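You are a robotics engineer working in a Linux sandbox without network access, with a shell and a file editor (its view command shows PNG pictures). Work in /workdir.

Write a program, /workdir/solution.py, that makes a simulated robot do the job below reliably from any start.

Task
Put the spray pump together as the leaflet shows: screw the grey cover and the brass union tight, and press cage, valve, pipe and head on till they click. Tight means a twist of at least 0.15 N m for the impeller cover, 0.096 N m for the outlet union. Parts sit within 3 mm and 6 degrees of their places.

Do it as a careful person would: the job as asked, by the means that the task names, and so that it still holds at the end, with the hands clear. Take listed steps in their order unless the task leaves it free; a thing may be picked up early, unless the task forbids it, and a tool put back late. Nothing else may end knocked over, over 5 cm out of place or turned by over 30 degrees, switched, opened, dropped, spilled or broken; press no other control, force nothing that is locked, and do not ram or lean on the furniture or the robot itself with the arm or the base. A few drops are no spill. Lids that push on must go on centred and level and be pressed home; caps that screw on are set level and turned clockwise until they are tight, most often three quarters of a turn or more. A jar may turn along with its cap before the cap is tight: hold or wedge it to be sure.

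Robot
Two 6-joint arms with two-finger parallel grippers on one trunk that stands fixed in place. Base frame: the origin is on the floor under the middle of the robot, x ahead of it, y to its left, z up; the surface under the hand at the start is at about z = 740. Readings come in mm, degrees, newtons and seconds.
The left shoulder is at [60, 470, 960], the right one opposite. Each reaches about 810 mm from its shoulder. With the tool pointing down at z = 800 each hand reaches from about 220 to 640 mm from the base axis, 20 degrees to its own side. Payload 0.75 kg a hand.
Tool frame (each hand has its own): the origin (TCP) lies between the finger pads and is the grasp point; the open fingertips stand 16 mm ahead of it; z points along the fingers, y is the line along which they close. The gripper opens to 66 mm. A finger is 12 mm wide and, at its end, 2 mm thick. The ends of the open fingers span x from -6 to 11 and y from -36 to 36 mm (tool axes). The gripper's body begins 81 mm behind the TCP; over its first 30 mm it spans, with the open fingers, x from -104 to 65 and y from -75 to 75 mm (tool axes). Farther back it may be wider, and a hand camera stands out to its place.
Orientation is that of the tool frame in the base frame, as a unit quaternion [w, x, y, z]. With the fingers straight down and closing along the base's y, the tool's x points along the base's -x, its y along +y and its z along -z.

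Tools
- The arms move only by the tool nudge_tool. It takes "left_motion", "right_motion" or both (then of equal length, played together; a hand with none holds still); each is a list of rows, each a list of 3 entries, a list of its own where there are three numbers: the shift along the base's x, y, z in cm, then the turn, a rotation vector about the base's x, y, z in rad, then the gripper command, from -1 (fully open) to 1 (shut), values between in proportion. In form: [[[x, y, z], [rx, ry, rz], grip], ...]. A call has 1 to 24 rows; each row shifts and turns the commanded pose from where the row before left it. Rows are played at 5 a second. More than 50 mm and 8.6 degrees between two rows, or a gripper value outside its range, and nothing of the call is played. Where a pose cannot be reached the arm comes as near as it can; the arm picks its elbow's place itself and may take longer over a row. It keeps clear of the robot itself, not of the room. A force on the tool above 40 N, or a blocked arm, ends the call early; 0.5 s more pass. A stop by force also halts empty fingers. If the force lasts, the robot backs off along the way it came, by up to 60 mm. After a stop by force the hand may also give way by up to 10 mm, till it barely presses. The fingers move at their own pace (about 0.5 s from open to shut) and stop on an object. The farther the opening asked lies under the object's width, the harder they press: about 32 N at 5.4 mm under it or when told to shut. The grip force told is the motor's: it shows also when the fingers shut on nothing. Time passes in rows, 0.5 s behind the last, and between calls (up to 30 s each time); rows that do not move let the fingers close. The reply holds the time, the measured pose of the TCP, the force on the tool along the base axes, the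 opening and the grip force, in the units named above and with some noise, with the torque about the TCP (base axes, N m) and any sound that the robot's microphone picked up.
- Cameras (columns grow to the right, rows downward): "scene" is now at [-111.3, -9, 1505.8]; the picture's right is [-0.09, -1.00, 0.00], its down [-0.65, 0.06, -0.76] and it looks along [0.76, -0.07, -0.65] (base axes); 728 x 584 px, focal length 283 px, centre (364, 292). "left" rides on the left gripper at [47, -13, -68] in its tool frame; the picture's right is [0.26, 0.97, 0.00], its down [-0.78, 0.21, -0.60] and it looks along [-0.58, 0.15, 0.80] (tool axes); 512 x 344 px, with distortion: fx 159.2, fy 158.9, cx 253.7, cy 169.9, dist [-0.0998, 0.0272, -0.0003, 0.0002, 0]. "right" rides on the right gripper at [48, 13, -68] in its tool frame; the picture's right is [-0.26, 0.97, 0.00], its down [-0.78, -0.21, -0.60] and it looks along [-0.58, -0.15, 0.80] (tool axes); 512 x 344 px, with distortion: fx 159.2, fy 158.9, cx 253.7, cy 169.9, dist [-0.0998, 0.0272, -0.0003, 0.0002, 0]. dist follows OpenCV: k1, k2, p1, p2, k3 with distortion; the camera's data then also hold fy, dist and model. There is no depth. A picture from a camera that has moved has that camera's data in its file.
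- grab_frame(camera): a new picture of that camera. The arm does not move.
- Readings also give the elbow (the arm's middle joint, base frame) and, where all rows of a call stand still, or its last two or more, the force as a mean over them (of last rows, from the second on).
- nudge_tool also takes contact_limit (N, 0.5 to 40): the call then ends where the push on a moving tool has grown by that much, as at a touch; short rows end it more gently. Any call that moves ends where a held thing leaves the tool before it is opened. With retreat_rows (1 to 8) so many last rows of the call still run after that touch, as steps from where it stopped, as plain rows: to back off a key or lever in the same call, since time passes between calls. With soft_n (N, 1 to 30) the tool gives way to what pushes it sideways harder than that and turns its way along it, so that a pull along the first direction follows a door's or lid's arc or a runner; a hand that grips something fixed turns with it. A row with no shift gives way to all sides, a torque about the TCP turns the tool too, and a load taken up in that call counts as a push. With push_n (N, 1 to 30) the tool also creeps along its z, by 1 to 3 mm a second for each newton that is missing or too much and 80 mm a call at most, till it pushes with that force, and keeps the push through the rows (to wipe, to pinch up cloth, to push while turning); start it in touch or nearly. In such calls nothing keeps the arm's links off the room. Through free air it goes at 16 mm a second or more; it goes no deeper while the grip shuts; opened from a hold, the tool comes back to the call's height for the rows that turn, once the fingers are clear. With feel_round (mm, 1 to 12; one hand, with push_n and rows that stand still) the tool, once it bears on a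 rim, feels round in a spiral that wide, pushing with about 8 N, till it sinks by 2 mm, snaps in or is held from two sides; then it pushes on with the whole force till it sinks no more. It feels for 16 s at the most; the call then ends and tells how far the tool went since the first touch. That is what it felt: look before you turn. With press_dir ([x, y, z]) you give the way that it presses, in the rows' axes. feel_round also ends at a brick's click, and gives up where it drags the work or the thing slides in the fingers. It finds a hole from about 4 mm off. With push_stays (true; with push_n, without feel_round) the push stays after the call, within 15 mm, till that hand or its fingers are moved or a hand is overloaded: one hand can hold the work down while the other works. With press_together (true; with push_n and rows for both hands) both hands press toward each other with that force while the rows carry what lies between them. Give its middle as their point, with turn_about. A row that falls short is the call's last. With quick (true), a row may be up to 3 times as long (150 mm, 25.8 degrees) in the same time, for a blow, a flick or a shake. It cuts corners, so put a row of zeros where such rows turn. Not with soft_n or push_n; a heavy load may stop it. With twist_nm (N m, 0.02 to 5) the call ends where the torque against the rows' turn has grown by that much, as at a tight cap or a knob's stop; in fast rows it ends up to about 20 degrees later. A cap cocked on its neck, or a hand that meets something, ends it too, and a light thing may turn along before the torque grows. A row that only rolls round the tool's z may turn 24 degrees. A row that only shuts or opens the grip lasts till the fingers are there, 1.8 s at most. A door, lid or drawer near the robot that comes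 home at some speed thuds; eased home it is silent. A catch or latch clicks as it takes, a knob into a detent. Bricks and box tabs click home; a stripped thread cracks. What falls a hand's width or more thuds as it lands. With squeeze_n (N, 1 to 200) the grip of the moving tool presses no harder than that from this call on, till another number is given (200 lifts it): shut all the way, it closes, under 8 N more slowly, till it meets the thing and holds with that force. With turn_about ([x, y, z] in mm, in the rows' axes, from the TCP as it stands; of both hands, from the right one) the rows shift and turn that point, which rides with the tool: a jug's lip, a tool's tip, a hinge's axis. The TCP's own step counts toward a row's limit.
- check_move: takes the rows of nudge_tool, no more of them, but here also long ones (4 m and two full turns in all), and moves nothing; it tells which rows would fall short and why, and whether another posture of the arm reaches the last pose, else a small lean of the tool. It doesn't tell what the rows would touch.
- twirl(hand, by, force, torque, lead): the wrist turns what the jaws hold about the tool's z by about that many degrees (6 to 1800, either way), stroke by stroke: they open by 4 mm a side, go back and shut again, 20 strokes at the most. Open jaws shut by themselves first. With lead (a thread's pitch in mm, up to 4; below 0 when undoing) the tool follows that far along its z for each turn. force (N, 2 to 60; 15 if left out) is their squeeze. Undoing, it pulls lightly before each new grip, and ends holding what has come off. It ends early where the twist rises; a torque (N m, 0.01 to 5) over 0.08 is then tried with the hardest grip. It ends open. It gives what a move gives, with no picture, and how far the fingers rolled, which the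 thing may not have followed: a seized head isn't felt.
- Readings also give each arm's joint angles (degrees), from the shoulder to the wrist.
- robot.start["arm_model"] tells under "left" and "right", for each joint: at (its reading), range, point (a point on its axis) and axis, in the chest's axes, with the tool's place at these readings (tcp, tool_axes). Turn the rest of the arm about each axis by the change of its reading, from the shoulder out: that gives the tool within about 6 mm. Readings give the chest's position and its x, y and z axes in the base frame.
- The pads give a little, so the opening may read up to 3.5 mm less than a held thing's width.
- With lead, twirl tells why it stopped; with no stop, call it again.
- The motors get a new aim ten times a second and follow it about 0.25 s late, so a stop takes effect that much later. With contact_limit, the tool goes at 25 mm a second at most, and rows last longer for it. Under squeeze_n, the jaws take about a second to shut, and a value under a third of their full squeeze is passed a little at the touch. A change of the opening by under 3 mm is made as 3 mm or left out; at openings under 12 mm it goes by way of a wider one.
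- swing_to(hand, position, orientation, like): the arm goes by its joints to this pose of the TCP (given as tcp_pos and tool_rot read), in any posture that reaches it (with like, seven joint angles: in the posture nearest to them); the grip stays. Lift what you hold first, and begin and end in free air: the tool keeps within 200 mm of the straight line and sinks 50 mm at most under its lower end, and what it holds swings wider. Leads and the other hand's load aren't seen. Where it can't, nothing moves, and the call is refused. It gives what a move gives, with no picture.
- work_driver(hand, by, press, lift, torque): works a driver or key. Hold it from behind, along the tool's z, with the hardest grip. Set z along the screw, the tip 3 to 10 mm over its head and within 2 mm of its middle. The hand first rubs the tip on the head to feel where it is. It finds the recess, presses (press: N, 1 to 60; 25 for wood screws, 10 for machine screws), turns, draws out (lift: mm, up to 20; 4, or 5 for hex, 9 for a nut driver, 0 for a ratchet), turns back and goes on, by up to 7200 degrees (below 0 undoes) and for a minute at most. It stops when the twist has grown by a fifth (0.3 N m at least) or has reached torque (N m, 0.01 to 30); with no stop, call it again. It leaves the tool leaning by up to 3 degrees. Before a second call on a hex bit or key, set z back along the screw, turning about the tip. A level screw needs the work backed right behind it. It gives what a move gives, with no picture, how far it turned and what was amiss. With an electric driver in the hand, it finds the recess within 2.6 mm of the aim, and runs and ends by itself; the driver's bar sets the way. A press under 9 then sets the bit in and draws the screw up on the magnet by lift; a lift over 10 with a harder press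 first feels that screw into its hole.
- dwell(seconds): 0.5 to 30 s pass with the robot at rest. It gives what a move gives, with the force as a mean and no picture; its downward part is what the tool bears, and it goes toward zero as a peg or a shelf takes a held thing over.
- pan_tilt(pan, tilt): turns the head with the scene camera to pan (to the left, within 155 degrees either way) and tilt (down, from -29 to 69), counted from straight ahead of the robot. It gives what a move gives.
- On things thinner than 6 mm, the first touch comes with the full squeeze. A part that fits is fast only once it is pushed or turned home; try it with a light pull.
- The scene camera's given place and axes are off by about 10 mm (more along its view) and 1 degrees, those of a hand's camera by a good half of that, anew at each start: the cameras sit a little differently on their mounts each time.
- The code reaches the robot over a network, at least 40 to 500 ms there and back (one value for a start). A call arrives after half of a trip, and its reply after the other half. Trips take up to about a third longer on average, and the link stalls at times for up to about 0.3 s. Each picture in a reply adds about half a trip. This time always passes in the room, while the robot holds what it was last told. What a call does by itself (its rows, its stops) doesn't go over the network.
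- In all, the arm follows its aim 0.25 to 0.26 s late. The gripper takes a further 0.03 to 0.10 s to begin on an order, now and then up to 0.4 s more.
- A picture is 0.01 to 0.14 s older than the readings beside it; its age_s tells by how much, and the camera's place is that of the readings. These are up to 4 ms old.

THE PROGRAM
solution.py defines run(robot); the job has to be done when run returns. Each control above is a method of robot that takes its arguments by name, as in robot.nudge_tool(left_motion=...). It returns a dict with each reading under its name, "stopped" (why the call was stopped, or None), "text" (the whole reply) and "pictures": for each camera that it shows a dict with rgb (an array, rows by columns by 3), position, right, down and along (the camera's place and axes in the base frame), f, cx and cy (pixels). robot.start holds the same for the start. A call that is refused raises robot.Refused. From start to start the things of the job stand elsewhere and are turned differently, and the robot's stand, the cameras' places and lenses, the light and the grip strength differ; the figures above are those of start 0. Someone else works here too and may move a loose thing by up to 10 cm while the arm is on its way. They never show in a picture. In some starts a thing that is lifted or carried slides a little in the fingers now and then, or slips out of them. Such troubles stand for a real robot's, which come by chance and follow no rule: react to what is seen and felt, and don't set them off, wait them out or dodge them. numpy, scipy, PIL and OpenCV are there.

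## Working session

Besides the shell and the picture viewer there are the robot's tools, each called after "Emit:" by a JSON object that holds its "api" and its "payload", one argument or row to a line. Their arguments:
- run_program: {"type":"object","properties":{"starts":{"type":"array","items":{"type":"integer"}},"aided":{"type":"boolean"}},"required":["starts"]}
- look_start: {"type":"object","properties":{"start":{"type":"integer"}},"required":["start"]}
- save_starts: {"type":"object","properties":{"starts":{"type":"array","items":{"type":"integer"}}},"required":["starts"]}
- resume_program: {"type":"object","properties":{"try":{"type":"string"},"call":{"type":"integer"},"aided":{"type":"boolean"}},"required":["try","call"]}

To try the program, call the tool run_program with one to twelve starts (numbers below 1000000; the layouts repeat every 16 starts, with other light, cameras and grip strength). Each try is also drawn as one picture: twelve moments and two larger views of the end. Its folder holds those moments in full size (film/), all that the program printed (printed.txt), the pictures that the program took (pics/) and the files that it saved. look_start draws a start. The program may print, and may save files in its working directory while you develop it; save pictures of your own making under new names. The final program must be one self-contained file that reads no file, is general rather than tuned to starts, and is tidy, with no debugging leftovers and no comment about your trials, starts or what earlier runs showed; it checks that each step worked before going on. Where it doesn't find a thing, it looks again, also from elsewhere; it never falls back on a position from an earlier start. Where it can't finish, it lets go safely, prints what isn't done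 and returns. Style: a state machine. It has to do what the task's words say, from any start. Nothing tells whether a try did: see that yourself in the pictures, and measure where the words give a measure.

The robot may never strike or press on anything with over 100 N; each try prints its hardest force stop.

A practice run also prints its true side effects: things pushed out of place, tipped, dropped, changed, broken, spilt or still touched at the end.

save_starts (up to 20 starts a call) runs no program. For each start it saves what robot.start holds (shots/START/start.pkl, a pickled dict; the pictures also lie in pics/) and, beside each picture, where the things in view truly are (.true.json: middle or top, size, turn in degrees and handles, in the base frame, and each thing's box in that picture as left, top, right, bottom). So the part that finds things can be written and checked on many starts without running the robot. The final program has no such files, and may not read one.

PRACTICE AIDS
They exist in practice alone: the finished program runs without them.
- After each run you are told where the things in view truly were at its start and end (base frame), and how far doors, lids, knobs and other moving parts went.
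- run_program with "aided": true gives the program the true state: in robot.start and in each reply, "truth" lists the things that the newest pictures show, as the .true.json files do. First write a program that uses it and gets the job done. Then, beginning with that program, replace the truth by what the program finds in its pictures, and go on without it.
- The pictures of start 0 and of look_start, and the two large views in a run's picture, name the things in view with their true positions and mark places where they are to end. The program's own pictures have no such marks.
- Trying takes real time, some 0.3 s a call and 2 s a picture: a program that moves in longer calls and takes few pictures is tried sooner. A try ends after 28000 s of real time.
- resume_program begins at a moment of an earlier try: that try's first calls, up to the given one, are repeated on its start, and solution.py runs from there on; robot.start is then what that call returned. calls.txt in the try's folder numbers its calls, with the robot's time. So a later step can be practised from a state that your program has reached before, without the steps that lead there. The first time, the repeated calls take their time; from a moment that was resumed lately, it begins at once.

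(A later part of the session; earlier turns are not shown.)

View /workdir/pics/m.png

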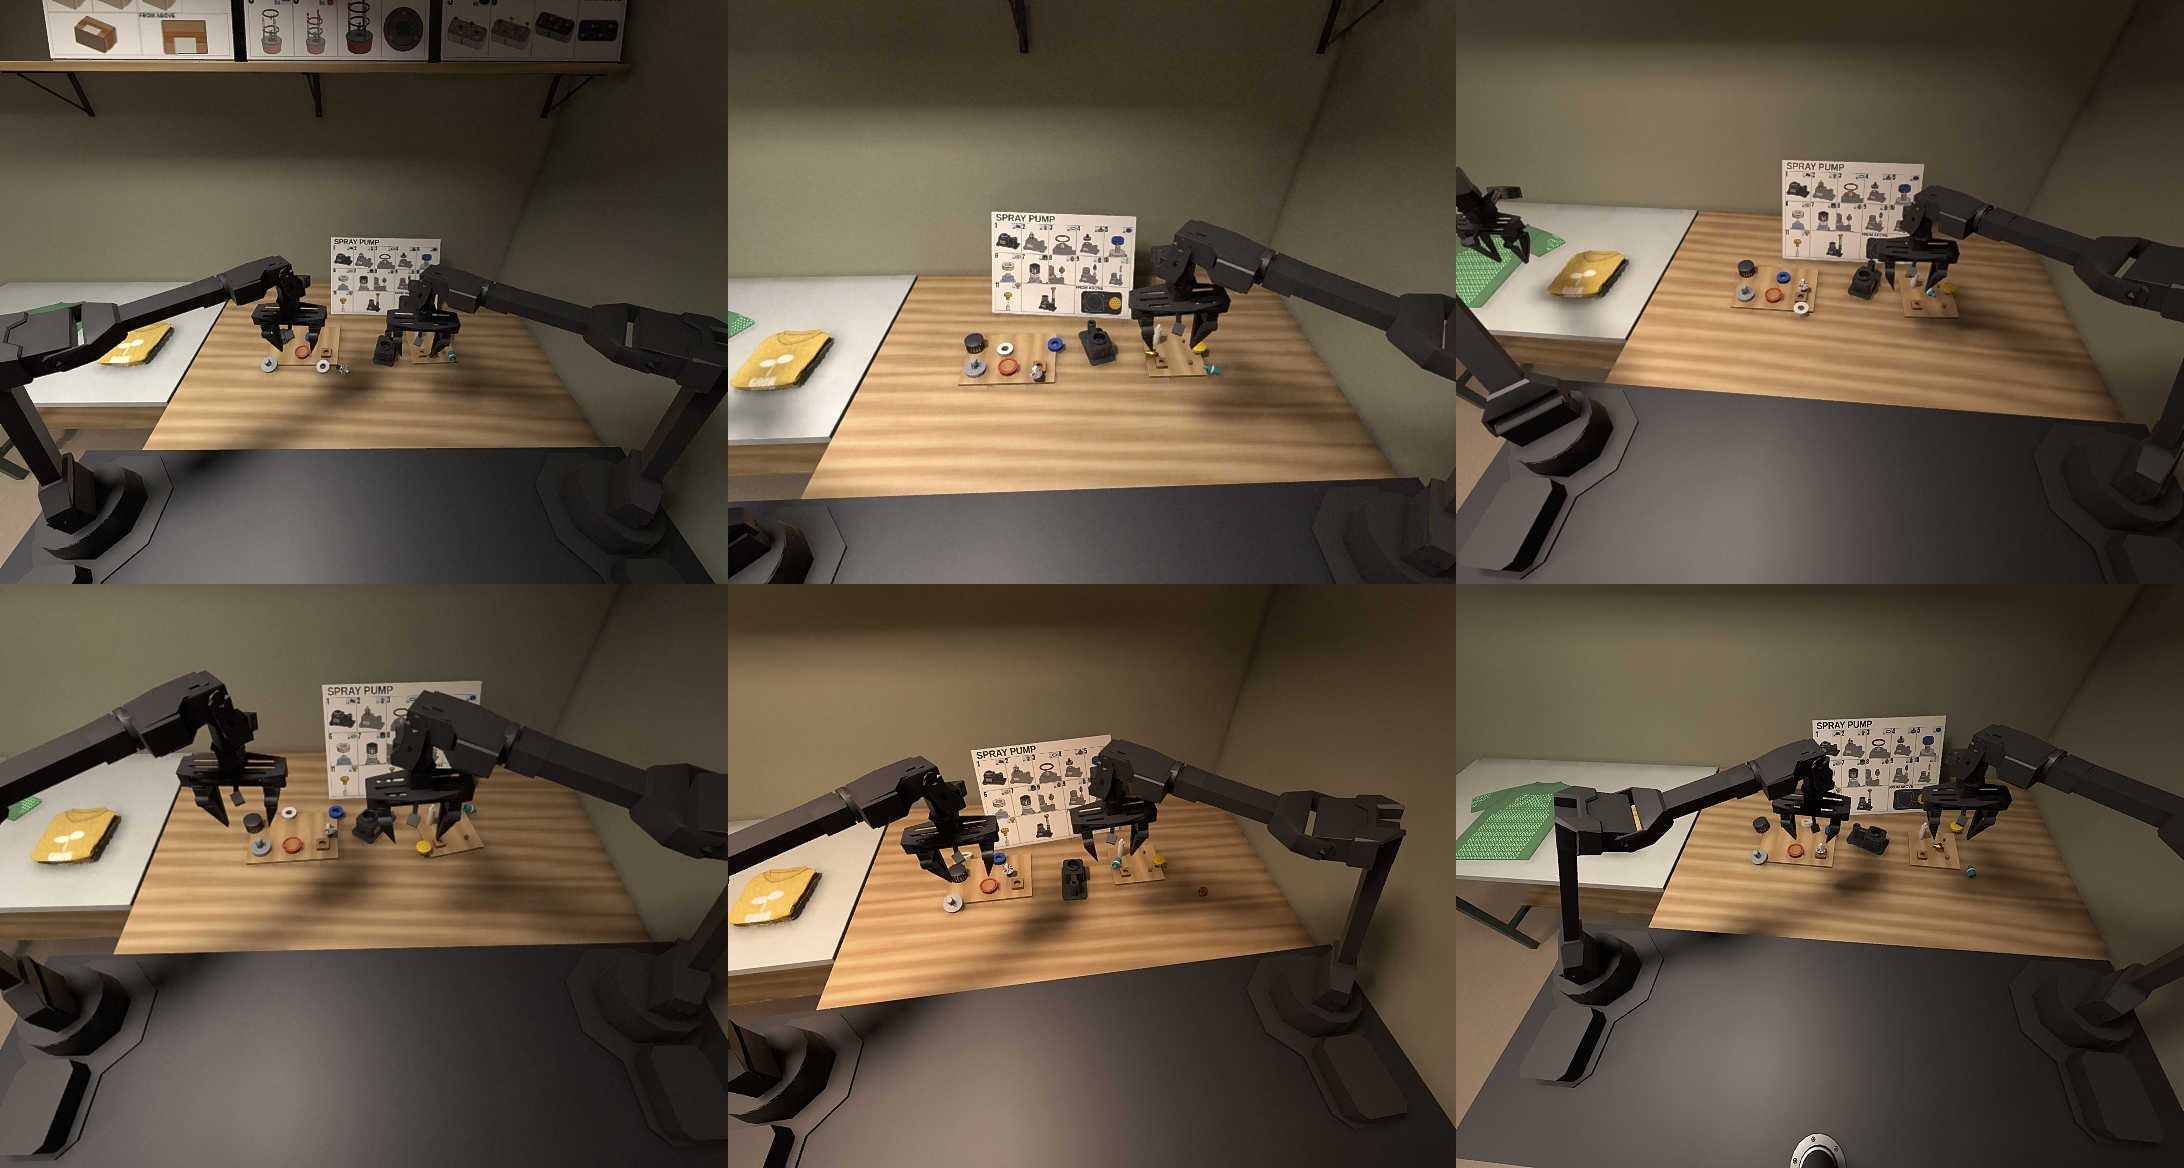

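View /workdir/pics/z.png

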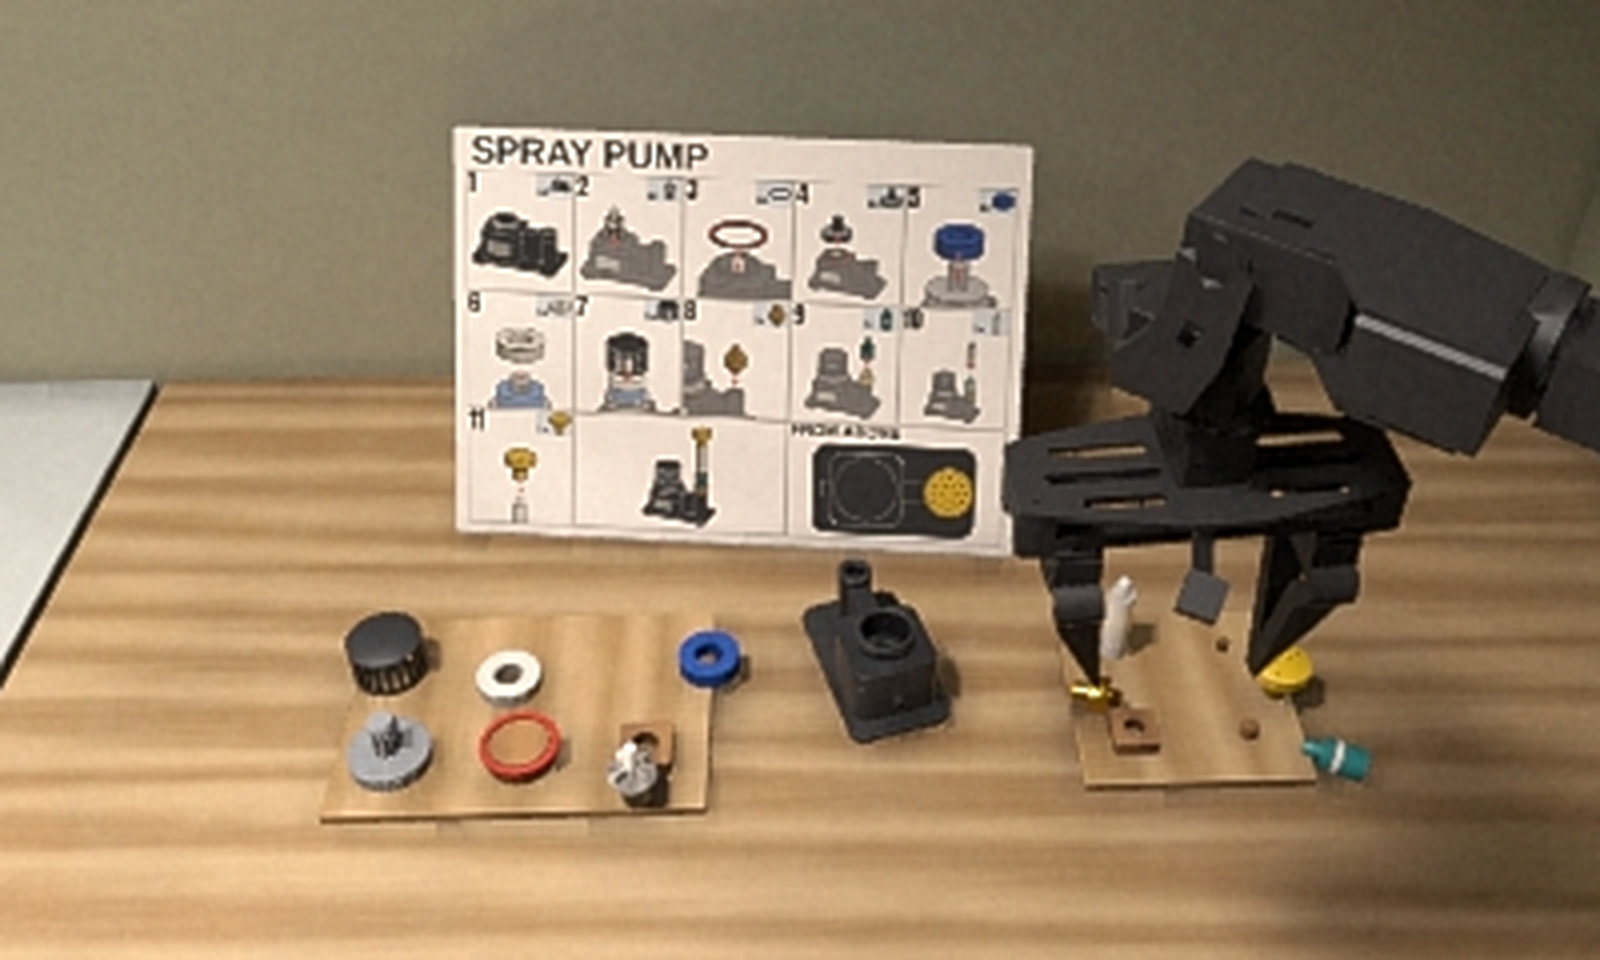

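```bash
mkdir -p /workdir/dev; cd /workdir; cat > solution.py <<'E'
import numpy as np, os, sys, time
from scipy.spatial.transform import Rotation as Rot
def q2R(q): return Rot.from_quat([q[1],q[2],q[3],q[0]]).as_matrix()
def run(robot):
    print(os.getcwd(), os.cpu_count(), sys.version)
    print([a for a in dir(robot) if not a.startswith('_')])
    def show(r,t0):
        print('dt %.2f'%(time.time()-t0), list(r.get('pictures',{}).keys())); print(r['text']); print()
    z=[[0,0,0],[0,0,0],-1]
    t0=time.time(); r=robot.nudge_tool(right_motion=[z]); show(r,t0); print(r.keys())
    t0=time.time(); r=robot.nudge_tool(right_motion=[z]); show(r,t0)
    t0=time.time(); r=robot.nudge_tool(right_motion=[[[0,-3,0],[0,0,0],-1]]*5); show(r,t0)
    t0=time.time(); r=robot.dwell(seconds=1); show(r,t0)
    t0=time.time(); r=robot.check_move(right_motion=[[[50,0,0],[0,0,0],-1]]); print(r)
    t0=time.time(); r=robot.nudge_tool(right_motion=[[[0,3,0],[0,0,0],-1]]*5); show(r,t0)
    t0=time.time(); r=robot.grab_frame(camera='right'); show(r,t0)
    t0=time.time(); r=robot.nudge_tool(right_motion=[[[1.8,0.5,0],[0,-0.07,0],-1]]*14); show(r,t0)
    t0=time.time(); r=robot.grab_frame(camera='right'); show(r,t0)
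    t0=time.time(); r=robot.grab_frame(camera='scene'); show(r,t0)
E
```

```text
(no output)
```

Emit:
{"api": "run_program", "payload": {
  "starts": [3],
  "aided": true
}}

```text
start 3: the program ran to its end; ended at 10 s after 10 calls; force stops 0; side effects: none; picture: runs/003_start3/film.png
truly, at the start (base frame, mm): pump body middle [593.0, -45.0, 771.0], turned 16.0 degrees; impeller middle [481.0, 110.0, 774.0], turned -2.0 degrees; seal ring middle [517.0, 186.0, 763.0], turned -90.0 degrees; coarse filter ring middle [592.0, 68.0, 756.0], turned -97.0 degrees; fine filter ring middle [579.0, 202.0, 755.0], turned 101.0 degrees; impeller cover middle [517.0, 269.0, 769.0], turned -90.0 degrees; filter cage middle [596.0, 285.0, 765.0], turned -59.0 degrees; outlet union middle [547.0, -190.0, 762.0], turned 162.0 degrees; check valve middle [498.0, -337.0, 753.0], turned 158.0 degrees; riser pipe middle [597.0, -211.0, 783.0], turned -90.0 degrees; spray head middle [557.0, -314.0, 764.0], turned 59.0 degrees; folded yellow t-shirt middle [570.0, 776.0, 750.0], turned -91.0 degrees; riser board middle [559.0, -249.0, 750.0], turned -90.0 degrees
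truly, at the end (base frame, mm): pump body middle [593.0, -45.0, 771.0], turned 16.0 degrees; impeller middle [481.0, 110.0, 774.0], turned -2.0 degrees; seal ring middle [517.0, 186.0, 763.0], turned -90.0 degrees; coarse filter ring middle [592.0, 68.0, 756.0], turned -97.0 degrees; fine filter ring middle [579.0, 202.0, 755.0], turned 101.0 degrees; impeller cover middle [517.0, 269.0, 769.0], turned -90.0 degrees; filter cage middle [596.0, 285.0, 765.0], turned -59.0 degrees; outlet union middle [547.0, -190.0, 762.0], turned 162.0 degrees; check valve middle [498.0, -337.0, 753.0], turned 158.0 degrees; riser pipe middle [597.0, -211.0, 783.0], turned -90.0 degrees; spray head middle [557.0, -314.0, 764.0], turned 59.0 degrees; riser board middle [559.0, -249.0, 750.0], turned -90.0 degrees; pump leaflet middle [816.0, 47.0, 873.0], turned -96.0 degrees; folded yellow t-shirt middle [570.0, 776.0, 750.0], turned -91.0 degrees; filter board middle [559.0, 186.0, 752.0], turned -90.0 degrees
[26.0, 25.0, 34.0], 'yaw': 162.0, 'tilt': 90, 'foot_top_z': [749.0, 774.0]}, {'name': 'check valve', 'centre': [498.0, -337.0, 753.0], 'size': [22.0, 21.0, 40.0], 'yaw': 158.0, 'tilt': 83, 'foot_top_z': [739.0, 766.0]}, {'name': 'riser pipe', 'centre': [597.0, -211.0, 783.0], 'size': [17.0, 17.0, 68.0], 'yaw': -90.0, 'tilt': 0, 'foot_top_z': [749.0, 817.0]}, {'name': 'spray head', 'centre': [557.0, -314.0, 764.0], 'size': [38.0, 37.0, 30.0], 'yaw': 59.0, 'tilt': 0, 'foot_top_z': [749.0, 779.0]}, {'name': 'folded yellow t-shirt', 'centre': [570.0, 776.0, 750.0], 'size': [180.0, 199.0, 20.0], 'yaw': -91.0, 'tilt': 0, 'foot_top_z': [737.0, 762.0]}, {'name': 'riser board', 'centre': [559.0, -249.0, 750.0], 'size': [150.0, 150.0, 20.0], 'yaw': -90.0, 'tilt': 0, 'foot_top_z': [740.0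, 760.0]}], 'pictures': {}}
dt 0.70 []
time: 6.3
left_tcp_pos: [330.2, 712.5, 1040.1]
left_tool_rot: [-0.009, -0.001, 1.0, -0.008]
left_wrist_force: [0.6, 0.8, -0.3]
left_moment: [-0.04, 0.0, 0.01]
left_finger_gap: 66.0
left_grip_force: 0.0
left_joint angles: [-41.9, 1.8, 0.0, 91.7, 0.0, 87.9, -41.8]
left_elbow: [110.9, 516.1, 1257.9]
right_tcp_pos: [317.5, -158.8, 1053.2]
right_tool_rot: [-0.005, -0.004, 1.0, -0.007]
right_wrist_force: [-2.6, -3.6, -2.0]
right_moment: [0.06, -0.01, 0.06]
right_finger_gap: 66.0
right_grip_force: 0.0
right_joint angles: [50.4, 9.4, 0.0, 79.4, -0.1, 92.3, 49.9]
right_elbow: [129.0, -386.9, 1246.1]
right joints allow a turn about the tool's z of: [120.0, -220.0]
chest position: [-0.1, 0.1, 959.9]
chest axes: [[1.0, 0.0, 0.0], [0.0, 1.0, 0.0], [0.0, 0.0, 1.0]]
head pan, tilt: [-2.3, 38.5]

dt 0.46 ['right']
taken

dt 1.52 []
time: 9.8
left_tcp_pos: [330.2, 712.5, 1040.0]
left_tool_rot: [-0.009, -0.001, 1.0, -0.008]
left_wrist_force: [0.2, 1.0, 0.0]
left_moment: [-0.04, 0.04, -0.03]
left_finger_gap: 66.0
left_grip_force: 0.0
left_joint angles: [-41.9, 1.7, 0.0, 91.8, 0.0, 87.9, -41.8]
left_elbow: [110.9, 516.1, 1257.9]
right_tcp_pos: [566.1, -83.9, 1045.0]
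right_tool_rot: [0.457, -0.012, 0.889, -0.006]
right_wrist_force: [-4.1, -4.9, -1.2]
right_moment: [-0.01, 0.05, -0.03]
right_finger_gap: 66.0
right_grip_force: 0.1
right_joint angles: [48.3, 34.1, 0.0, 58.6, -47.5, 55.5, 63.3]
right_elbow: [205.0, -308.0, 1175.0]
right joints allow a turn about the tool's z of: [110.0, -240.0]
chest position: [-0.1, 0.1, 959.9]
chest axes: [[1.0, 0.0, 0.0], [0.0, 1.0, 0.0], [0.0, 0.0, 1.0]]
head pan, tilt: [-2.3, 38.5]

dt 0.38 ['right']
taken

dt 0.44 ['scene']
taken
```

```bash
cd /workdir/runs/003_start3; ls -R; cat calls.txt | cut -c1-200; grep -v -E '^(left_|chest|head)' printed.txt | cut -c1-400 | head -90
```

```text
.:
calls.txt
film
film.png
pics
printed.txt
solution.py

./film:
00_0s.png
01_0s.png
02_6s.png
03_6s.png
04_6s.png
05_6s.png
06_10s.png
07_10s.png
08_10s.png
09_10s.png
10_10s.png
11_10s.png

./pics:
000_left.json
000_left.png
000_right.json
000_right.png
000_scene.json
000_scene.png
008_right.json
008_right.png
010_right.json
010_right.png
011_scene.json
011_scene.png
1 0.8 s nudge_tool
2 1.6 s nudge_tool
3 3.1 s nudge_tool
4 4.7 s dwell
5 4.8 s check_move
6 6.3 s nudge_tool
7 6.4 s grab_frame
8 9.8 s nudge_tool
9 9.9 s grab_frame
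10 10.0 s grab_frame
/workdir/runs/003_start3 2 3.13.15 (main, Aug  5 2026, 12:25:43) [GCC 15.3.0]
['Refused', 'start']
dt 0.40 []
time: 0.8
right_tcp_pos: [317.7, -155.5, 1053.3]
right_tool_rot: [-0.005, -0.003, 1.0, -0.007]
right_wrist_force: [0.5, 1.0, 1.1]
right_mean force: [0.77, 0.54, 0.6]
right_moment: [-0.03, 0.08, 0.03]
right_finger_gap: 66.0
right_grip_force: 0.0
right_joint angles: [50.7, 9.9, 0.0, 78.6, 0.0, 92.5, 50.3]
right_elbow: [130.1, -385.1, 1245.1]
right joints allow a turn about the tool's z of: [120.0, -220.0]

dict_keys(['stopped', 'text', 'time', 'left_tcp_pos', 'left_tool_rot', 'left_wrist_force', 'left_mean force', 'left_moment', 'left_finger_gap', 'left_grip_force', 'left_joint angles', 'left_elbow', 'right_tcp_pos', 'right_tool_rot', 'right_wrist_force', 'right_mean force', 'right_moment', 'right_finger_gap', 'right_grip_force', 'right_joint angles', 'right_elbow', "right joints allow a turn about 
dt 0.36 []
time: 1.6
right_tcp_pos: [317.7, -155.5, 1053.2]
right_tool_rot: [-0.005, -0.003, 1.0, -0.007]
right_wrist_force: [0.9, -0.5, 0.4]
right_mean force: [0.86, 0.84, 0.59]
right_moment: [-0.01, 0.09, -0.02]
right_finger_gap: 66.0
right_grip_force: 0.1
right_joint angles: [50.7, 9.9, 0.0, 78.6, 0.0, 92.5, 50.3]
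right_elbow: [130.1, -385.1, 1245.1]
right joints allow a turn about the tool's z of: [120.0, -220.0]

dt 0.70 []
time: 3.1
right_tcp_pos: [317.9, -302.1, 1055.2]
right_tool_rot: [-0.006, -0.002, 1.0, -0.004]
right_wrist_force: [2.2, 1.8, 0.9]
right_moment: [0.02, 0.03, -0.02]
right_finger_gap: 66.0
right_grip_force: 0.1
right_joint angles: [33.0, -9.1, 0.0, 101.2, 0.0, 88.9, 32.8]
right_elbow: [69.0, -464.0, 1266.0]
right joints allow a turn about the tool's z of: [140.0, -200.0]

dt 0.63 []
time: 4.7
right_tcp_pos: [317.6, -302.7, 1054.9]
right_tool_rot: [-0.007, -0.002, 1.0, -0.004]
right_wrist_force: [2.0, 1.5, 1.2]
right_mean force: [2.73, 2.29, 1.74]
right_moment: [-0.01, 0.02, -0.05]
right_finger_gap: 66.0
right_grip_force: 0.0
right_joint angles: [33.0, -9.3, 0.0, 101.4, 0.0, 88.8, 32.7]
right_elbow: [69.0, -464.0, 1266.0]

{'stopped': None, 'text': 'right hand would fall short: row 1 (row 1: the arm is stretched; short by 257.0 mm and 0.0 degrees; no clear posture reaches the last pose from here)', 'right hand would fall short': 'row 1 (row 1: the arm is stretched; short by 257.0 mm and 0.0 degrees; no clear posture reaches the last pose from here)', 'truth': [{'name': 'pump body', 'centre': [593.0, -45.0, 771.0], '
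dt 0.70 []
time: 6.3
right_tcp_pos: [317.5, -158.8, 1053.2]
right_tool_rot: [-0.005, -0.004, 1.0, -0.007]
right_wrist_force: [-2.6, -3.6, -2.0]
right_moment: [0.06, -0.01, 0.06]
right_finger_gap: 66.0
right_grip_force: 0.0
right_joint angles: [50.4, 9.4, 0.0, 79.4, -0.1, 92.3, 49.9]
right_elbow: [129.0, -386.9, 1246.1]
right joints allow a turn about the tool's z of: [120.0, -220.0]

dt 0.46 ['right']
taken

dt 1.52 []
time: 9.8
right_tcp_pos: [566.1, -83.9, 1045.0]
right_tool_rot: [0.457, -0.012, 0.889, -0.006]
right_wrist_force: [-4.1, -4.9, -1.2]
right_moment: [-0.01, 0.05, -0.03]
right_finger_gap: 66.0
right_grip_force: 0.1
right_joint angles: [48.3, 34.1, 0.0, 58.6, -47.5, 55.5, 63.3]
right_elbow: [205.0, -308.0, 1175.0]
right joints allow a turn about the tool's z of: [110.0, -240.0]

dt 0.38 ['right']
taken

dt 0.44 ['scene']
taken
```

```bash
cd /workdir; cat > dev/lib0.py <<'E'
import numpy as np, pickle, math
from scipy.spatial.transform import Rotation as Rot
def q2R(q): return Rot.from_quat([q[1],q[2],q[3],q[0]]).as_matrix()
def R2q(R):
    x,y,z,w=Rot.from_matrix(R).as_quat(); return [w,x,y,z]
def rv(v): return Rot.from_rotvec(v).as_matrix()
def lg(R): return Rot.from_matrix(R).as_rotvec()
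def Rz(a): c,s=math.cos(math.radians(a)),math.sin(math.radians(a)); return np.array([[c,-s,0],[s,c,0],[0,0,1.]])
def Ry(a): c,s=math.cos(math.radians(a)),math.sin(math.radians(a)); return np.array([[c,0,s],[0,1.,0],[-s,0,c]])
def Rx(a): c,s=math.cos(math.radians(a)),math.sin(math.radians(a)); return np.array([[1.,0,0],[0,c,-s],[0,s,c]])
SH={'left':np.array([60,470,960.]),'right':np.array([60,-470,960.])}
SG={'left':-1,'right':1}
L1,L2,L3,OFF=305.9,300.0,199.7,11.31
def fk(side,q):
    s=SG[side]; A=Rz(s*q[0])
    e=SH[side]+A@Ry(q[1]+OFF)@[0,0,L1]
    B=A@Ry(q[1]+q[3]); w=e+B@[0,0,L2]
    R=B@Rz(s*q[4])@Ry(q[5])@Rz(s*q[6])
    return w+R[:,2]*L3,R
def ik(side,p,R):
    s=SG[side]; w=np.asarray(p)-R[:,2]*L3-SH[side]
    h=math.hypot(w[0],w[1]); d=math.hypot(h,w[2])
    if d>L1+L2-2: return None
    a=math.degrees(math.atan2(w[1],w[0]))
    bend=math.degrees(math.acos((d*d-L1*L1-L2*L2)/(2*L1*L2)))
    up=math.degrees(math.atan2(h,w[2])-math.acos((d*d+L1*L1-L2*L2)/(2*d*L1)))
    q1=up-OFF; q3=bend+OFF
    M=(Rz(a)@Ry(q1+q3)).T@R
    q5=math.degrees(math.acos(np.clip(M[2,2],-1,1)))
    q4=math.degrees(math.atan2(M[1,2],M[0,2])); q6=math.degrees(math.atan2(M[2,1],-M[2,0]))
    return np.array([s*a,q1,0,q3,s*q4,q5,s*q6])
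def tool(head,lean=0,roll=0):
    "fingers lean outward toward heading by lean; camera behind when roll=0"
    return Rz(head)@Ry(180-lean)@Rz(roll)
class Bot:
    def __init__(s,robot):
        s.r=robot; s.last=robot.start; s.log=[]
        s.cmd={h:s.pose(h) for h in SH}; s.grip={h:-1 for h in SH}
    def pose(s,h): return np.array(s.last[h+'_tcp_pos']),q2R(s.last[h+'_tool_rot'])
    def go(s,h,p,R,grip=None,v=30,w=6,**kw):
        p0,R0=s.cmd[h]; d=np.asarray(p,float)-p0; r=lg(R@R0.T)
        if grip is not None: s.grip[h]=grip
        n=max(1,math.ceil(np.linalg.norm(d)/v),math.ceil(np.degrees(np.linalg.norm(r))/w))
        k=n
        while k>0:
            m=min(k,24); k-=m
            s.last=s.r.nudge_tool(**{h+'_motion':[[list(d/n/10),list(r/n),s.grip[h]]]*m},**kw)
            if s.last['stopped']: print('STOP',s.last['stopped']); s.cmd[h]=s.pose(h); return s.last
        s.cmd[h]=(np.asarray(p,float),R); return s.last
    def snap(s,h,tag=''):
        r=s.r.grab_frame(camera=h)
        s.log.append(dict(cam=h,tag=tag,pic=r['pictures'][h],truth=r.get('truth'),read={k:v for k,v in s.last.items() if k not in('pictures','truth','text')},cmd=s.cmd.get(h)))
        return r['pictures'][h]
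    def save(s): pickle.dump(s.log,open('log.pkl','wb'))
E
cat > solution.py <<'E'
import sys; sys.path.insert(0,'/workdir/dev')
from lib0 import *
def run(robot):
    b=Bot(robot)
    for h in SH:
        print(fk(h,robot.start[h+'_joint angles'])[0],robot.start[h+'_tcp_pos'], ik(h,*b.pose(h)),robot.start[h+'_joint angles'])
    def view(h,tgt,head,lean,dist,tag):
        R=tool(head,lean); c=np.array([48,13*SG[h],-68]); al=np.array([-.58,-.15*SG[h],.8])
        p=np.array(tgt)-R@(c+al*dist)
        print(tag,p.round(),ik(h,p,R))
        if ik(h,p,R) is None: return
        cur=b.cmd[h][0]
        b.go(h,p,R); b.r.dwell(seconds=0.5); b.snap(h,tag)
    view('right',[800,-50,930],0,50,150,'leaf')
    view('right',[800,50,930],10,50,150,'leaf')
    view('right',[790,50,830],10,40,150,'leaf')
    view('right',[790,-40,830],10,40,150,'leaf')
    b.go('right',[560,-150,950],tool(20,20))
    view('right',[593,-45,780],30,20,170,'body')
    view('right',[593,-45,780],80,50,160,'body')
    b.go('right',[560,-150,950],tool(20,20))
    view('right',[570,-210,770],20,0,170,'riser')
    view('right',[520,-320,760],20,0,130,'riser')
    b.go('right',[400,-350,900],tool(20,0))
    b.go('left',[400,400,950],tool(-20,0))
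    view('left',[550,280,760],-20,0,140,'filter')
    view('left',[550,190,760],-20,0,140,'filter')
    view('left',[520,100,770],-20,5,150,'filter')
    b.save()
E
```

```text
(no output)
```

Emit:
{"api": "run_program", "payload": {
  "starts": [3],
  "aided": true
}}

```text
start 3: the program ran to its end; ended at 30 s after 25 calls; force stops 0; side effects: none; picture: runs/004_start3/film.png
truly, at the start (base frame, mm): pump body middle [593.0, -45.0, 771.0], turned 16.0 degrees; impeller middle [481.0, 110.0, 774.0], turned -2.0 degrees; seal ring middle [517.0, 186.0, 763.0], turned -90.0 degrees; coarse filter ring middle [592.0, 68.0, 756.0], turned -97.0 degrees; fine filter ring middle [579.0, 202.0, 755.0], turned 101.0 degrees; impeller cover middle [517.0, 269.0, 769.0], turned -90.0 degrees; filter cage middle [596.0, 285.0, 765.0], turned -59.0 degrees; outlet union middle [547.0, -190.0, 762.0], turned 162.0 degrees; check valve middle [498.0, -337.0, 753.0], turned 158.0 degrees; riser pipe middle [597.0, -211.0, 783.0], turned -90.0 degrees; spray head middle [557.0, -314.0, 764.0], turned 59.0 degrees; folded yellow t-shirt middle [570.0, 776.0, 750.0], turned -91.0 degrees; riser board middle [559.0, -249.0, 750.0], turned -90.0 degrees
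truly, at the end (base frame, mm): pump body middle [593.0, -45.0, 771.0], turned 16.0 degrees; impeller middle [480.0, 75.0, 763.0], turned -2.0 degrees; seal ring middle [517.0, 184.0, 763.0], turned -89.0 degrees; coarse filter ring middle [592.0, 68.0, 756.0], turned -97.0 degrees; fine filter ring middle [579.0, 202.0, 755.0], turned 101.0 degrees; impeller cover middle [505.0, 234.0, 769.0], turned -84.0 degrees; filter cage middle [596.0, 285.0, 765.0], turned -59.0 degrees; outlet union middle [547.0, -190.0, 762.0], turned 162.0 degrees; check valve middle [498.0, -337.0, 753.0], turned 158.0 degrees; riser pipe middle [597.0, -211.0, 783.0], turned -90.0 degrees; spray head middle [557.0, -314.0, 764.0], turned 59.0 degrees; filter board middle [559.0, 186.0, 752.0], turned -90.0 degrees; riser board middle [559.0, -249.0, 750.0], turned -90.0 degrees; pump leaflet middle [816.0, 47.0, 873.0], turned -96.0 degrees
[ 330.37051594  712.58958967 1039.99044119] [330.0, 712.3, 1040.2] [-4.19070730e+01  1.66997013e+00  0.00000000e+00  9.18188473e+01
  3.69946503e-03  8.80527561e+01 -4.17926570e+01] [-41.9, 1.8, 0.0, 91.7, 0.0, 88.1, -41.8]
[ 317.34821861 -155.0321957  1053.36872997] [317.4, -155.5, 1053.3] [5.06915109e+01 9.80193566e+00 0.00000000e+00 7.87466998e+01
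 2.06853613e-02 9.25076096e+01 5.03484518e+01] [50.7, 9.9, 0.0, 78.6, 0.1, 92.6, 50.3]
leaf [735. -40. 934.] None
leaf [734.  48. 934.] None
leaf [726.  48. 845.] None
leaf [726. -42. 845.] None
body [525. -70. 827.] [42.03548764 48.40922549  0.         61.06136182 -5.26134055 51.05354143
 14.64188294]
body [ 569. -117.  784.] [  22.77540817   54.3423706     0.           70.99122233   66.16469233
   44.76054465 -103.06333019]
riser [ 518. -216.  838.] [ 2.90448131e+01  4.15418230e+01  0.00000000e+00  6.93592010e+01
 -1.18077235e-15  6.90989760e+01  9.04481308e+00]
riser [ 492. -323.  796.] [ 1.87598062e+01  3.37532676e+01  0.00000000e+00  9.32038132e+01
  1.90052206e-16  5.30429192e+01 -1.24019378e+00]
filter [516. 284. 804.] [ 2.22048857e+01  3.87191033e+01  0.00000000e+00  8.19024776e+01
 -3.13699264e-16  5.93784191e+01  2.20488565e+00]
filter [516. 194. 804.] [ 3.11962366e+01  4.62939845e+01  0.00000000e+00  6.73240960e+01
 -1.48698954e-15  6.63819196e+01  1.11962366e+01]
filter [476. 106. 818.] [41.8658526  45.83587091  0.         65.38889397 -2.0670819  64.14794889
 22.69211894]
```

```bash
cd /workdir; cat > dev/mont.py <<'E'
import sys, cv2, numpy as np
def mont(ims,cols,out,scale=1.0,gamma=1.0):
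    ims=[cv2.resize(i,None,fx=scale,fy=scale,interpolation=cv2.INTER_CUBIC) if scale!=1 else i for i in ims]
    h=max(i.shape[0] for i in ims); w=max(i.shape[1] for i in ims); rows=-(-len(ims)//cols)
    M=np.zeros((rows*h,cols*w,3),np.uint8)
    for k,i in enumerate(ims): M[(k//cols)*h:(k//cols)*h+i.shape[0],(k%cols)*w:(k%cols)*w+i.shape[1]]=i
    if gamma!=1: M=(255*(M/255.)**gamma).astype(np.uint8)
    cv2.imwrite(out,M)
if __name__=='__main__':
    cols,scale,gamma=int(sys.argv[1]),float(sys.argv[2]),float(sys.argv[3])
    ims=[]
    for f in sys.argv[4:]:
        i=cv2.imread(f); cv2.putText(i,f.split('/')[-1][:-4],(3,12),0,0.4,(0,255,255),1); ims.append(i)
    mont(ims,cols,'/workdir/pics/m.png',scale,gamma)
E
ls runs/004_start3/pics/*.png; python3 dev/mont.py 2 1.9 0.7 $(ls runs/004_start3/pics/*.png | grep -v 000_ | head -6)
```

```text
runs/004_start3/pics/000_left.png
runs/004_start3/pics/000_right.png
runs/004_start3/pics/000_scene.png
runs/004_start3/pics/005_right.png
runs/004_start3/pics/008_right.png
runs/004_start3/pics/013_right.png
runs/004_start3/pics/017_right.png
runs/004_start3/pics/023_left.png
runs/004_start3/pics/026_left.png
runs/004_start3/pics/030_left.png
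```

View /workdir/pics/m.png

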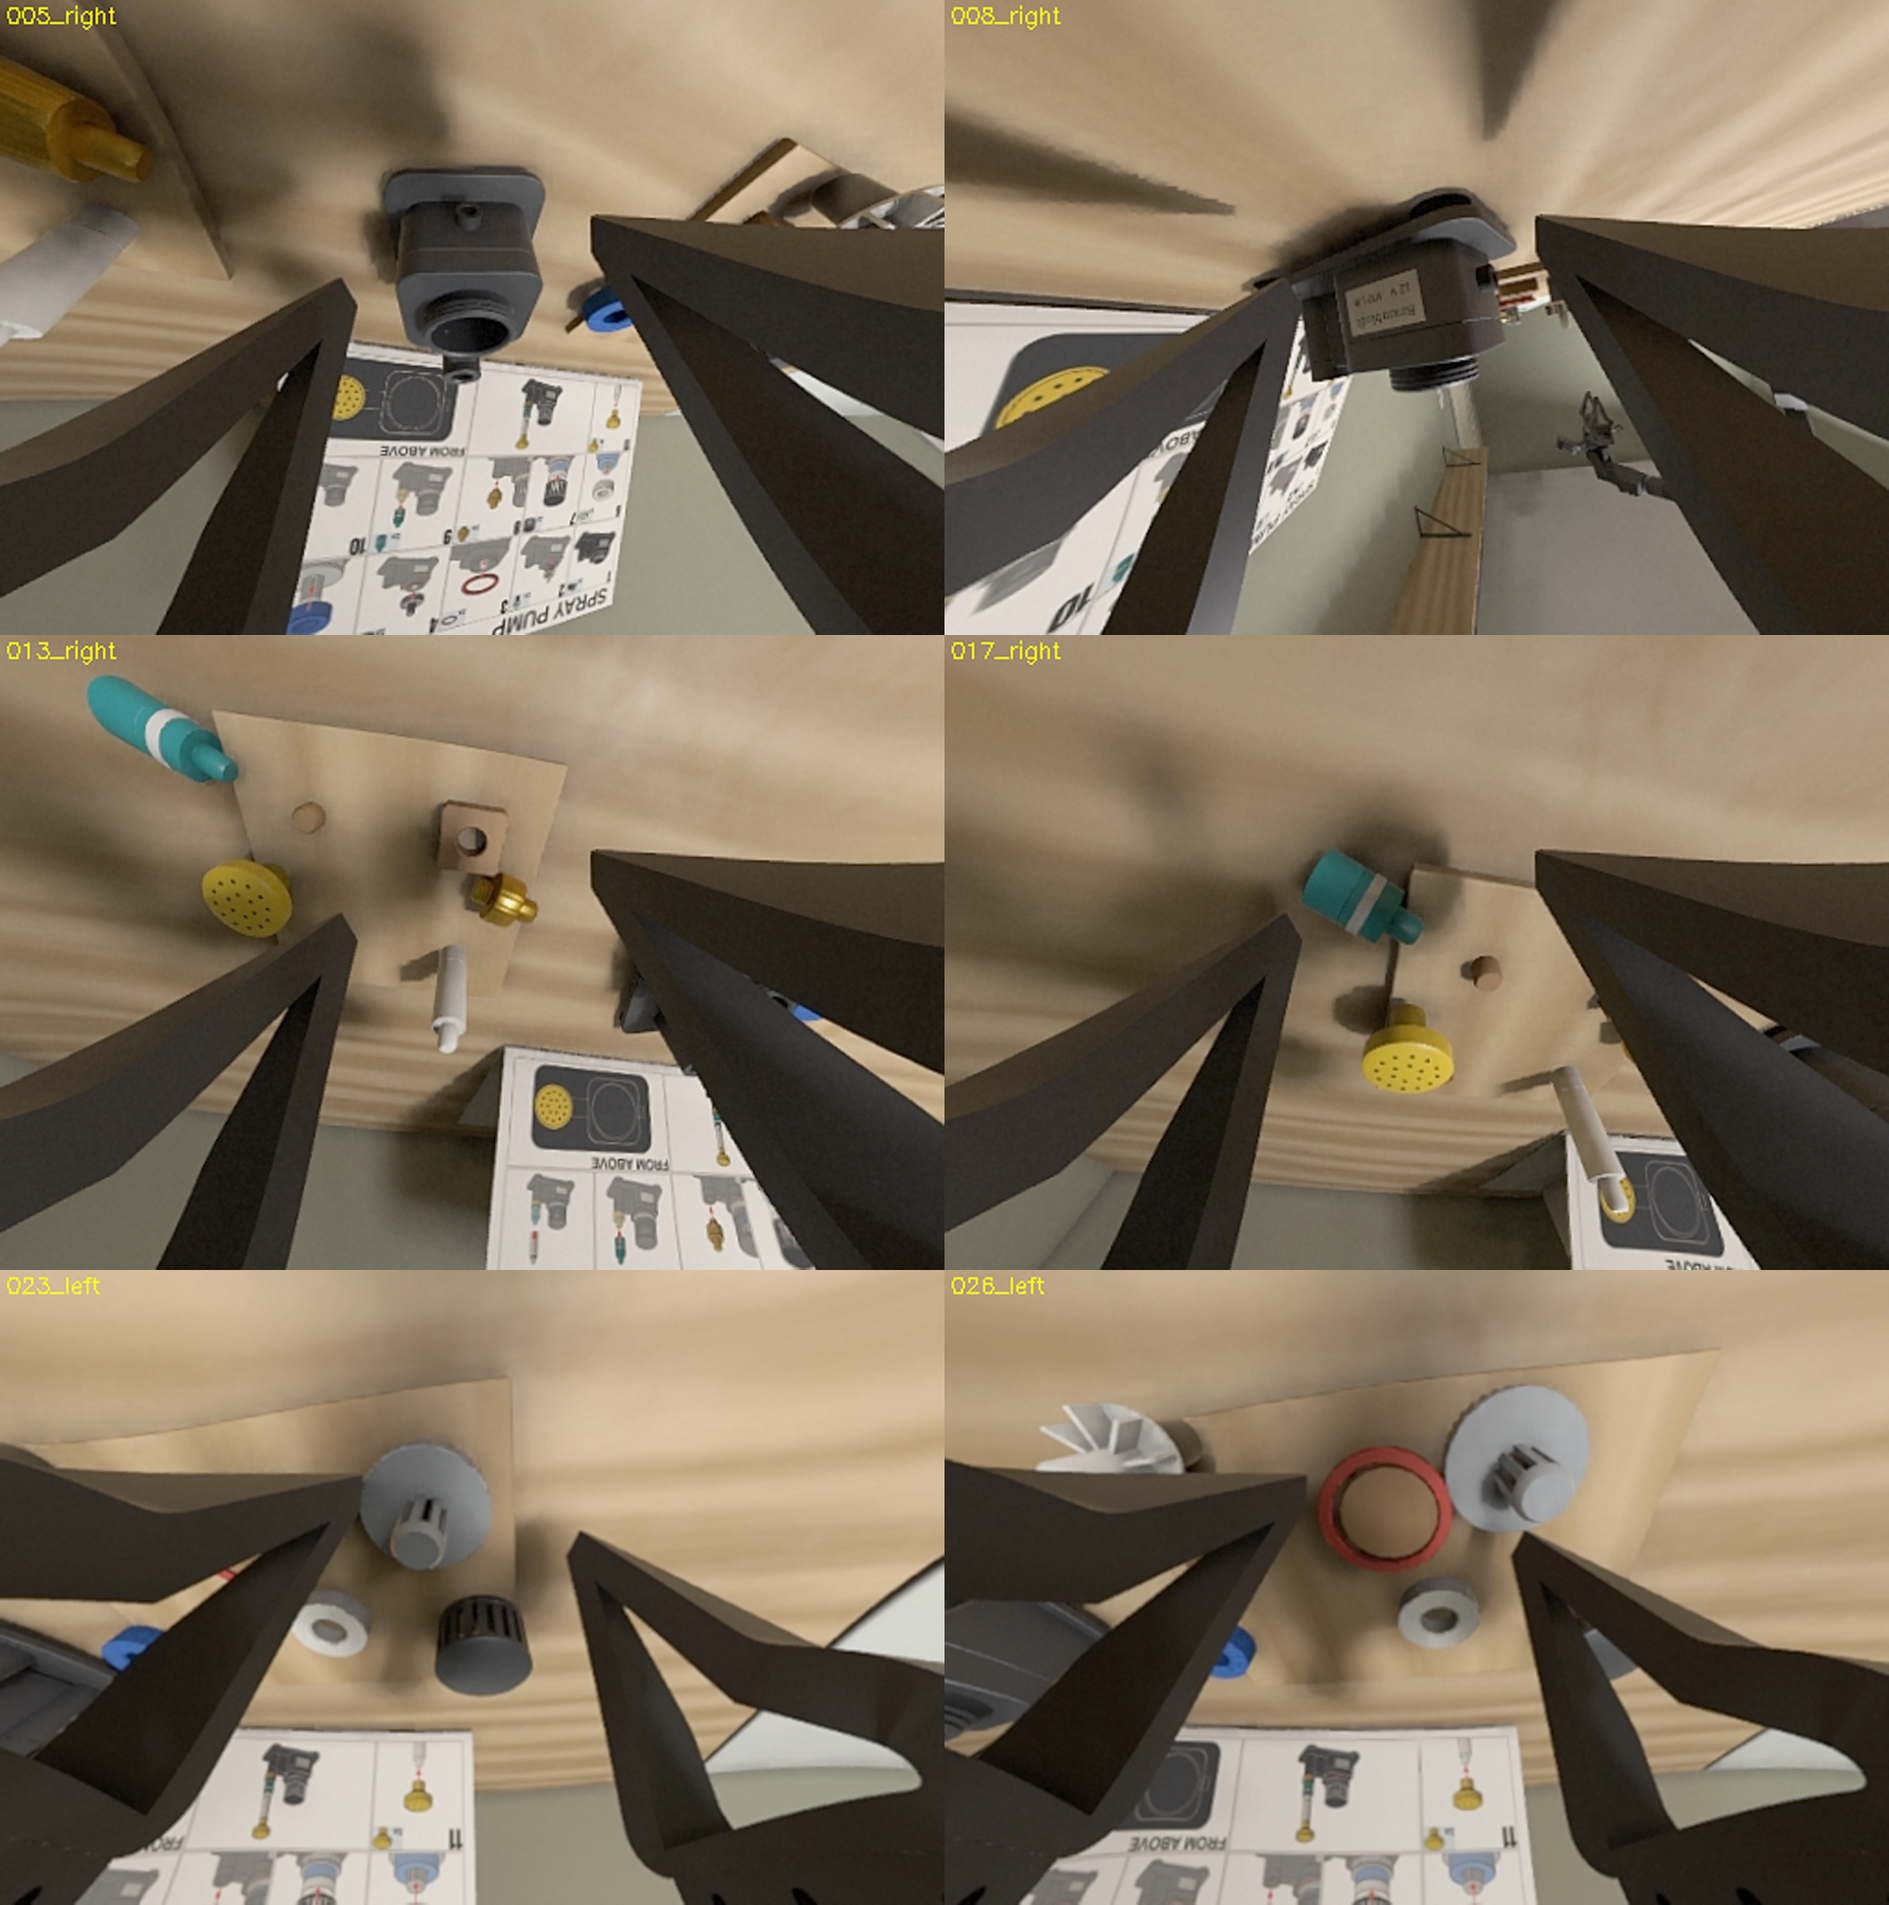

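```bash
cd /workdir; cat > dev/t.py <<'E'
import sys; sys.path.insert(0,'/workdir/dev')
from lib0 import *
L=pickle.load(open('runs/004_start3/log.pkl','rb'))
for e in L:
    h=e['cam']; r=e['read']; p=e['pic']
    R=q2R(r[h+'_tool_rot']); 
    C=np.array([p['right'],p['down'],p['along']]).T
    print(e['tag'],e['cmd'][0].round(1),r[h+'_tcp_pos'],np.degrees(lg(R@e['cmd'][1].T)).round(1),'cam',p['position'],'in tool',(R.T@(p['position']-r[h+'_tcp_pos'])).round(1),(R.T@C).T.round(3).tolist(),r[h+'_wrist_force'])
    print('   ',[(t['name'],t['box']) for t in e['truth'] if 'box' in t][:6])
E
python3 dev/t.py
```

```text
body [525.4 -69.6 826.6] [522.4, -74.7, 824.2] [ 0.1  0.8 -0. ] cam [457.9 -96.9 872. ] in tool [ 47.4  13.5 -67.2] [[-0.254, 0.967, -0.002], [-0.775, -0.204, -0.598], [-0.579, -0.15, 0.801]] [-2.1, -1.4, 0.0]
    []
body [ 569.2 -116.7  784.2] [562.5, -119.5, 779.2] [-0.1  2.1  0.7] cam [ 538.1 -197.7  787.3] in tool [ 46.7  11.7 -66.7] [[-0.252, 0.968, -0.005], [-0.774, -0.205, -0.599], [-0.581, -0.147, 0.801]] [-4.8, -2.6, 1.9]
    []
riser [ 518.2 -215.6  838. ] [518.1, -214.0, 842.7] [ 1.  -0.4 -0.2] cam [ 468.  -219.3  908.5] in tool [ 48.1  12.9 -66.2] [[-0.256, 0.967, 0.0], [-0.778, -0.206, -0.594], [-0.574, -0.152, 0.804]] [0.6, 1.2, 1.0]
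    []
riser [ 492.  -323.3  796. ] [486.0, -324.0, 790.6] [ 0.5  1.4 -0.2] cam [ 438.4 -328.9  859.1] in tool [ 47.8  12.6 -67.4] [[-0.255, 0.967, -0.002], [-0.775, -0.205, -0.597], [-0.578, -0.15, 0.802]] [4.5, 2.0, -2.2]
    []
filter [516.1 283.8 804. ] [509.6, 290.1, 804.5] [ 1.   0.2 -0.1] cam [462.1 293.4 872.5] in tool [ 46.3 -12.3 -67.8] [[0.258, 0.966, -0.0], [-0.775, 0.207, -0.598], [-0.578, 0.154, 0.802]] [-4.3, 2.0, -0.1]
    []
filter [516.1 193.8 804. ] [510.5, 199.7, 802.1] [ 1.3  0.  -0.3] cam [462.8 203.  869.9] in tool [ 46.4 -12.  -67.7] [[0.258, 0.966, -0.0], [-0.776, 0.207, -0.596], [-0.576, 0.154, 0.803]] [-5.5, 3.1, 0.2]
    []
filter [476.  105.9 818.4] [470.6, 113.8, 810.8] [ 1.6  0.5 -0.3] cam [417.2 118.9 875. ] in tool [ 47.3 -12.3 -67.9] [[0.258, 0.966, -0.0], [-0.774, 0.206, -0.599], [-0.579, 0.155, 0.801]] [-3.8, 3.1, -0.9]
    []
```

```bash
cd /workdir; cat >> dev/lib0.py <<'E'
CAM={h:np.array([47.5,13*SG[h],-68]) for h in SH}
ALONG={h:np.array([-.578,-.152*SG[h],.802]) for h in SH}
LIM=np.array([[-175,175],[-104,70],[-1,1],[12,178],[-175,175],[-105,126],[-175,175.]])
def okq(q,m=5): return q is not None and all(LIM[i,0]+m<=q[i]<=LIM[i,1]-m for i in (0,1,3,4,5,6))
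def viewpose(h,tgt,head,lean,roll,dist,aim=None):
    R=tool(head,lean,roll); a=ALONG[h] if aim is None else np.array(aim)/np.linalg.norm(aim)
    return np.array(tgt)-R@(CAM[h]+a*dist),R
def jgo(b,h,p,R,grip=None):
    "joint-space interpolation played as rows"
    q0=ik(h,*b.cmd[h]); q1=ik(h,p,R)
    if grip is not None: b.grip[h]=grip
    n=1
    while True:
        P=[fk(h,q0+(q1-q0)*k/n) for k in range(n+1)]
        rows=[[list((P[k+1][0]-P[k][0])/10),list(lg(P[k+1][1]@P[k][1].T)),b.grip[h]] for k in range(n)]
        if max(np.linalg.norm(r[0]) for r in rows)<4 and max(np.linalg.norm(r[1]) for r in rows)<0.14: break
        n+=1
    for k in range(0,n,24):
        b.last=b.r.nudge_tool(**{h+'_motion':rows[k:k+24]})
        if b.last['stopped']: print('STOP',b.last['stopped']); b.cmd[h]=b.pose(h); return
    b.cmd[h]=(np.array(p,float),R)
def still(b,t=0.5): b.last=b.r.dwell(seconds=t)
E
cat > solution.py <<'E'
import sys; sys.path.insert(0,'/workdir/dev')
from lib0 import *
def run(robot):
    b=Bot(robot)
    def at(h,p,R,tag,cams=None):
        q=ik(h,p,R); print(tag,np.round(p),None if q is None else q.round())
        if not okq(q): return
        jgo(b,h,p,R); still(b)
        for c in cams or [h]: b.snap(c,tag)
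    # own fingers against the table
    at('right',[380,-330,900],tool(10,-15),'f0')
    for g in (-.6,-.2,.2,.6,1,-1):
        b.go('right',*b.cmd['right'],grip=g); still(b); b.snap('right','gap')
    jgo(b,'left',[380,330,900],tool(-10,-15)); 
    for g in (-1,-.6,-.2,.2,.6,1,-1):
        b.go('left',*b.cmd['left'],grip=g); still(b); b.snap('left','gap')
    # the other gripper from the side
    jgo(b,'right',[380,-60,900],tool(0,0))
    at('left',[380,110,930],tool(-90,50),'other')
    for hd in (45,90,135): 
        jgo(b,'right',[380,-60,900],tool(hd,0)); still(b); b.snap('left','other')
    jgo(b,'left',[400,400,950],tool(-10,0))
    jgo(b,'right',[450,-200,950],tool(30,10))
    for y,z in ((-130,960),(-20,960),(-130,890),(-40,890)):
        at('right',[670,y,z],tool(10,45),'leaf')
    jgo(b,'right',[450,-300,950],tool(30,10))
    for y,z in ((140,960),(40,960),(140,890),(40,890)):
        at('left',[670,y,z],tool(-10,45),'leaf')
    b.save()
E
```

```text
(no output)
```

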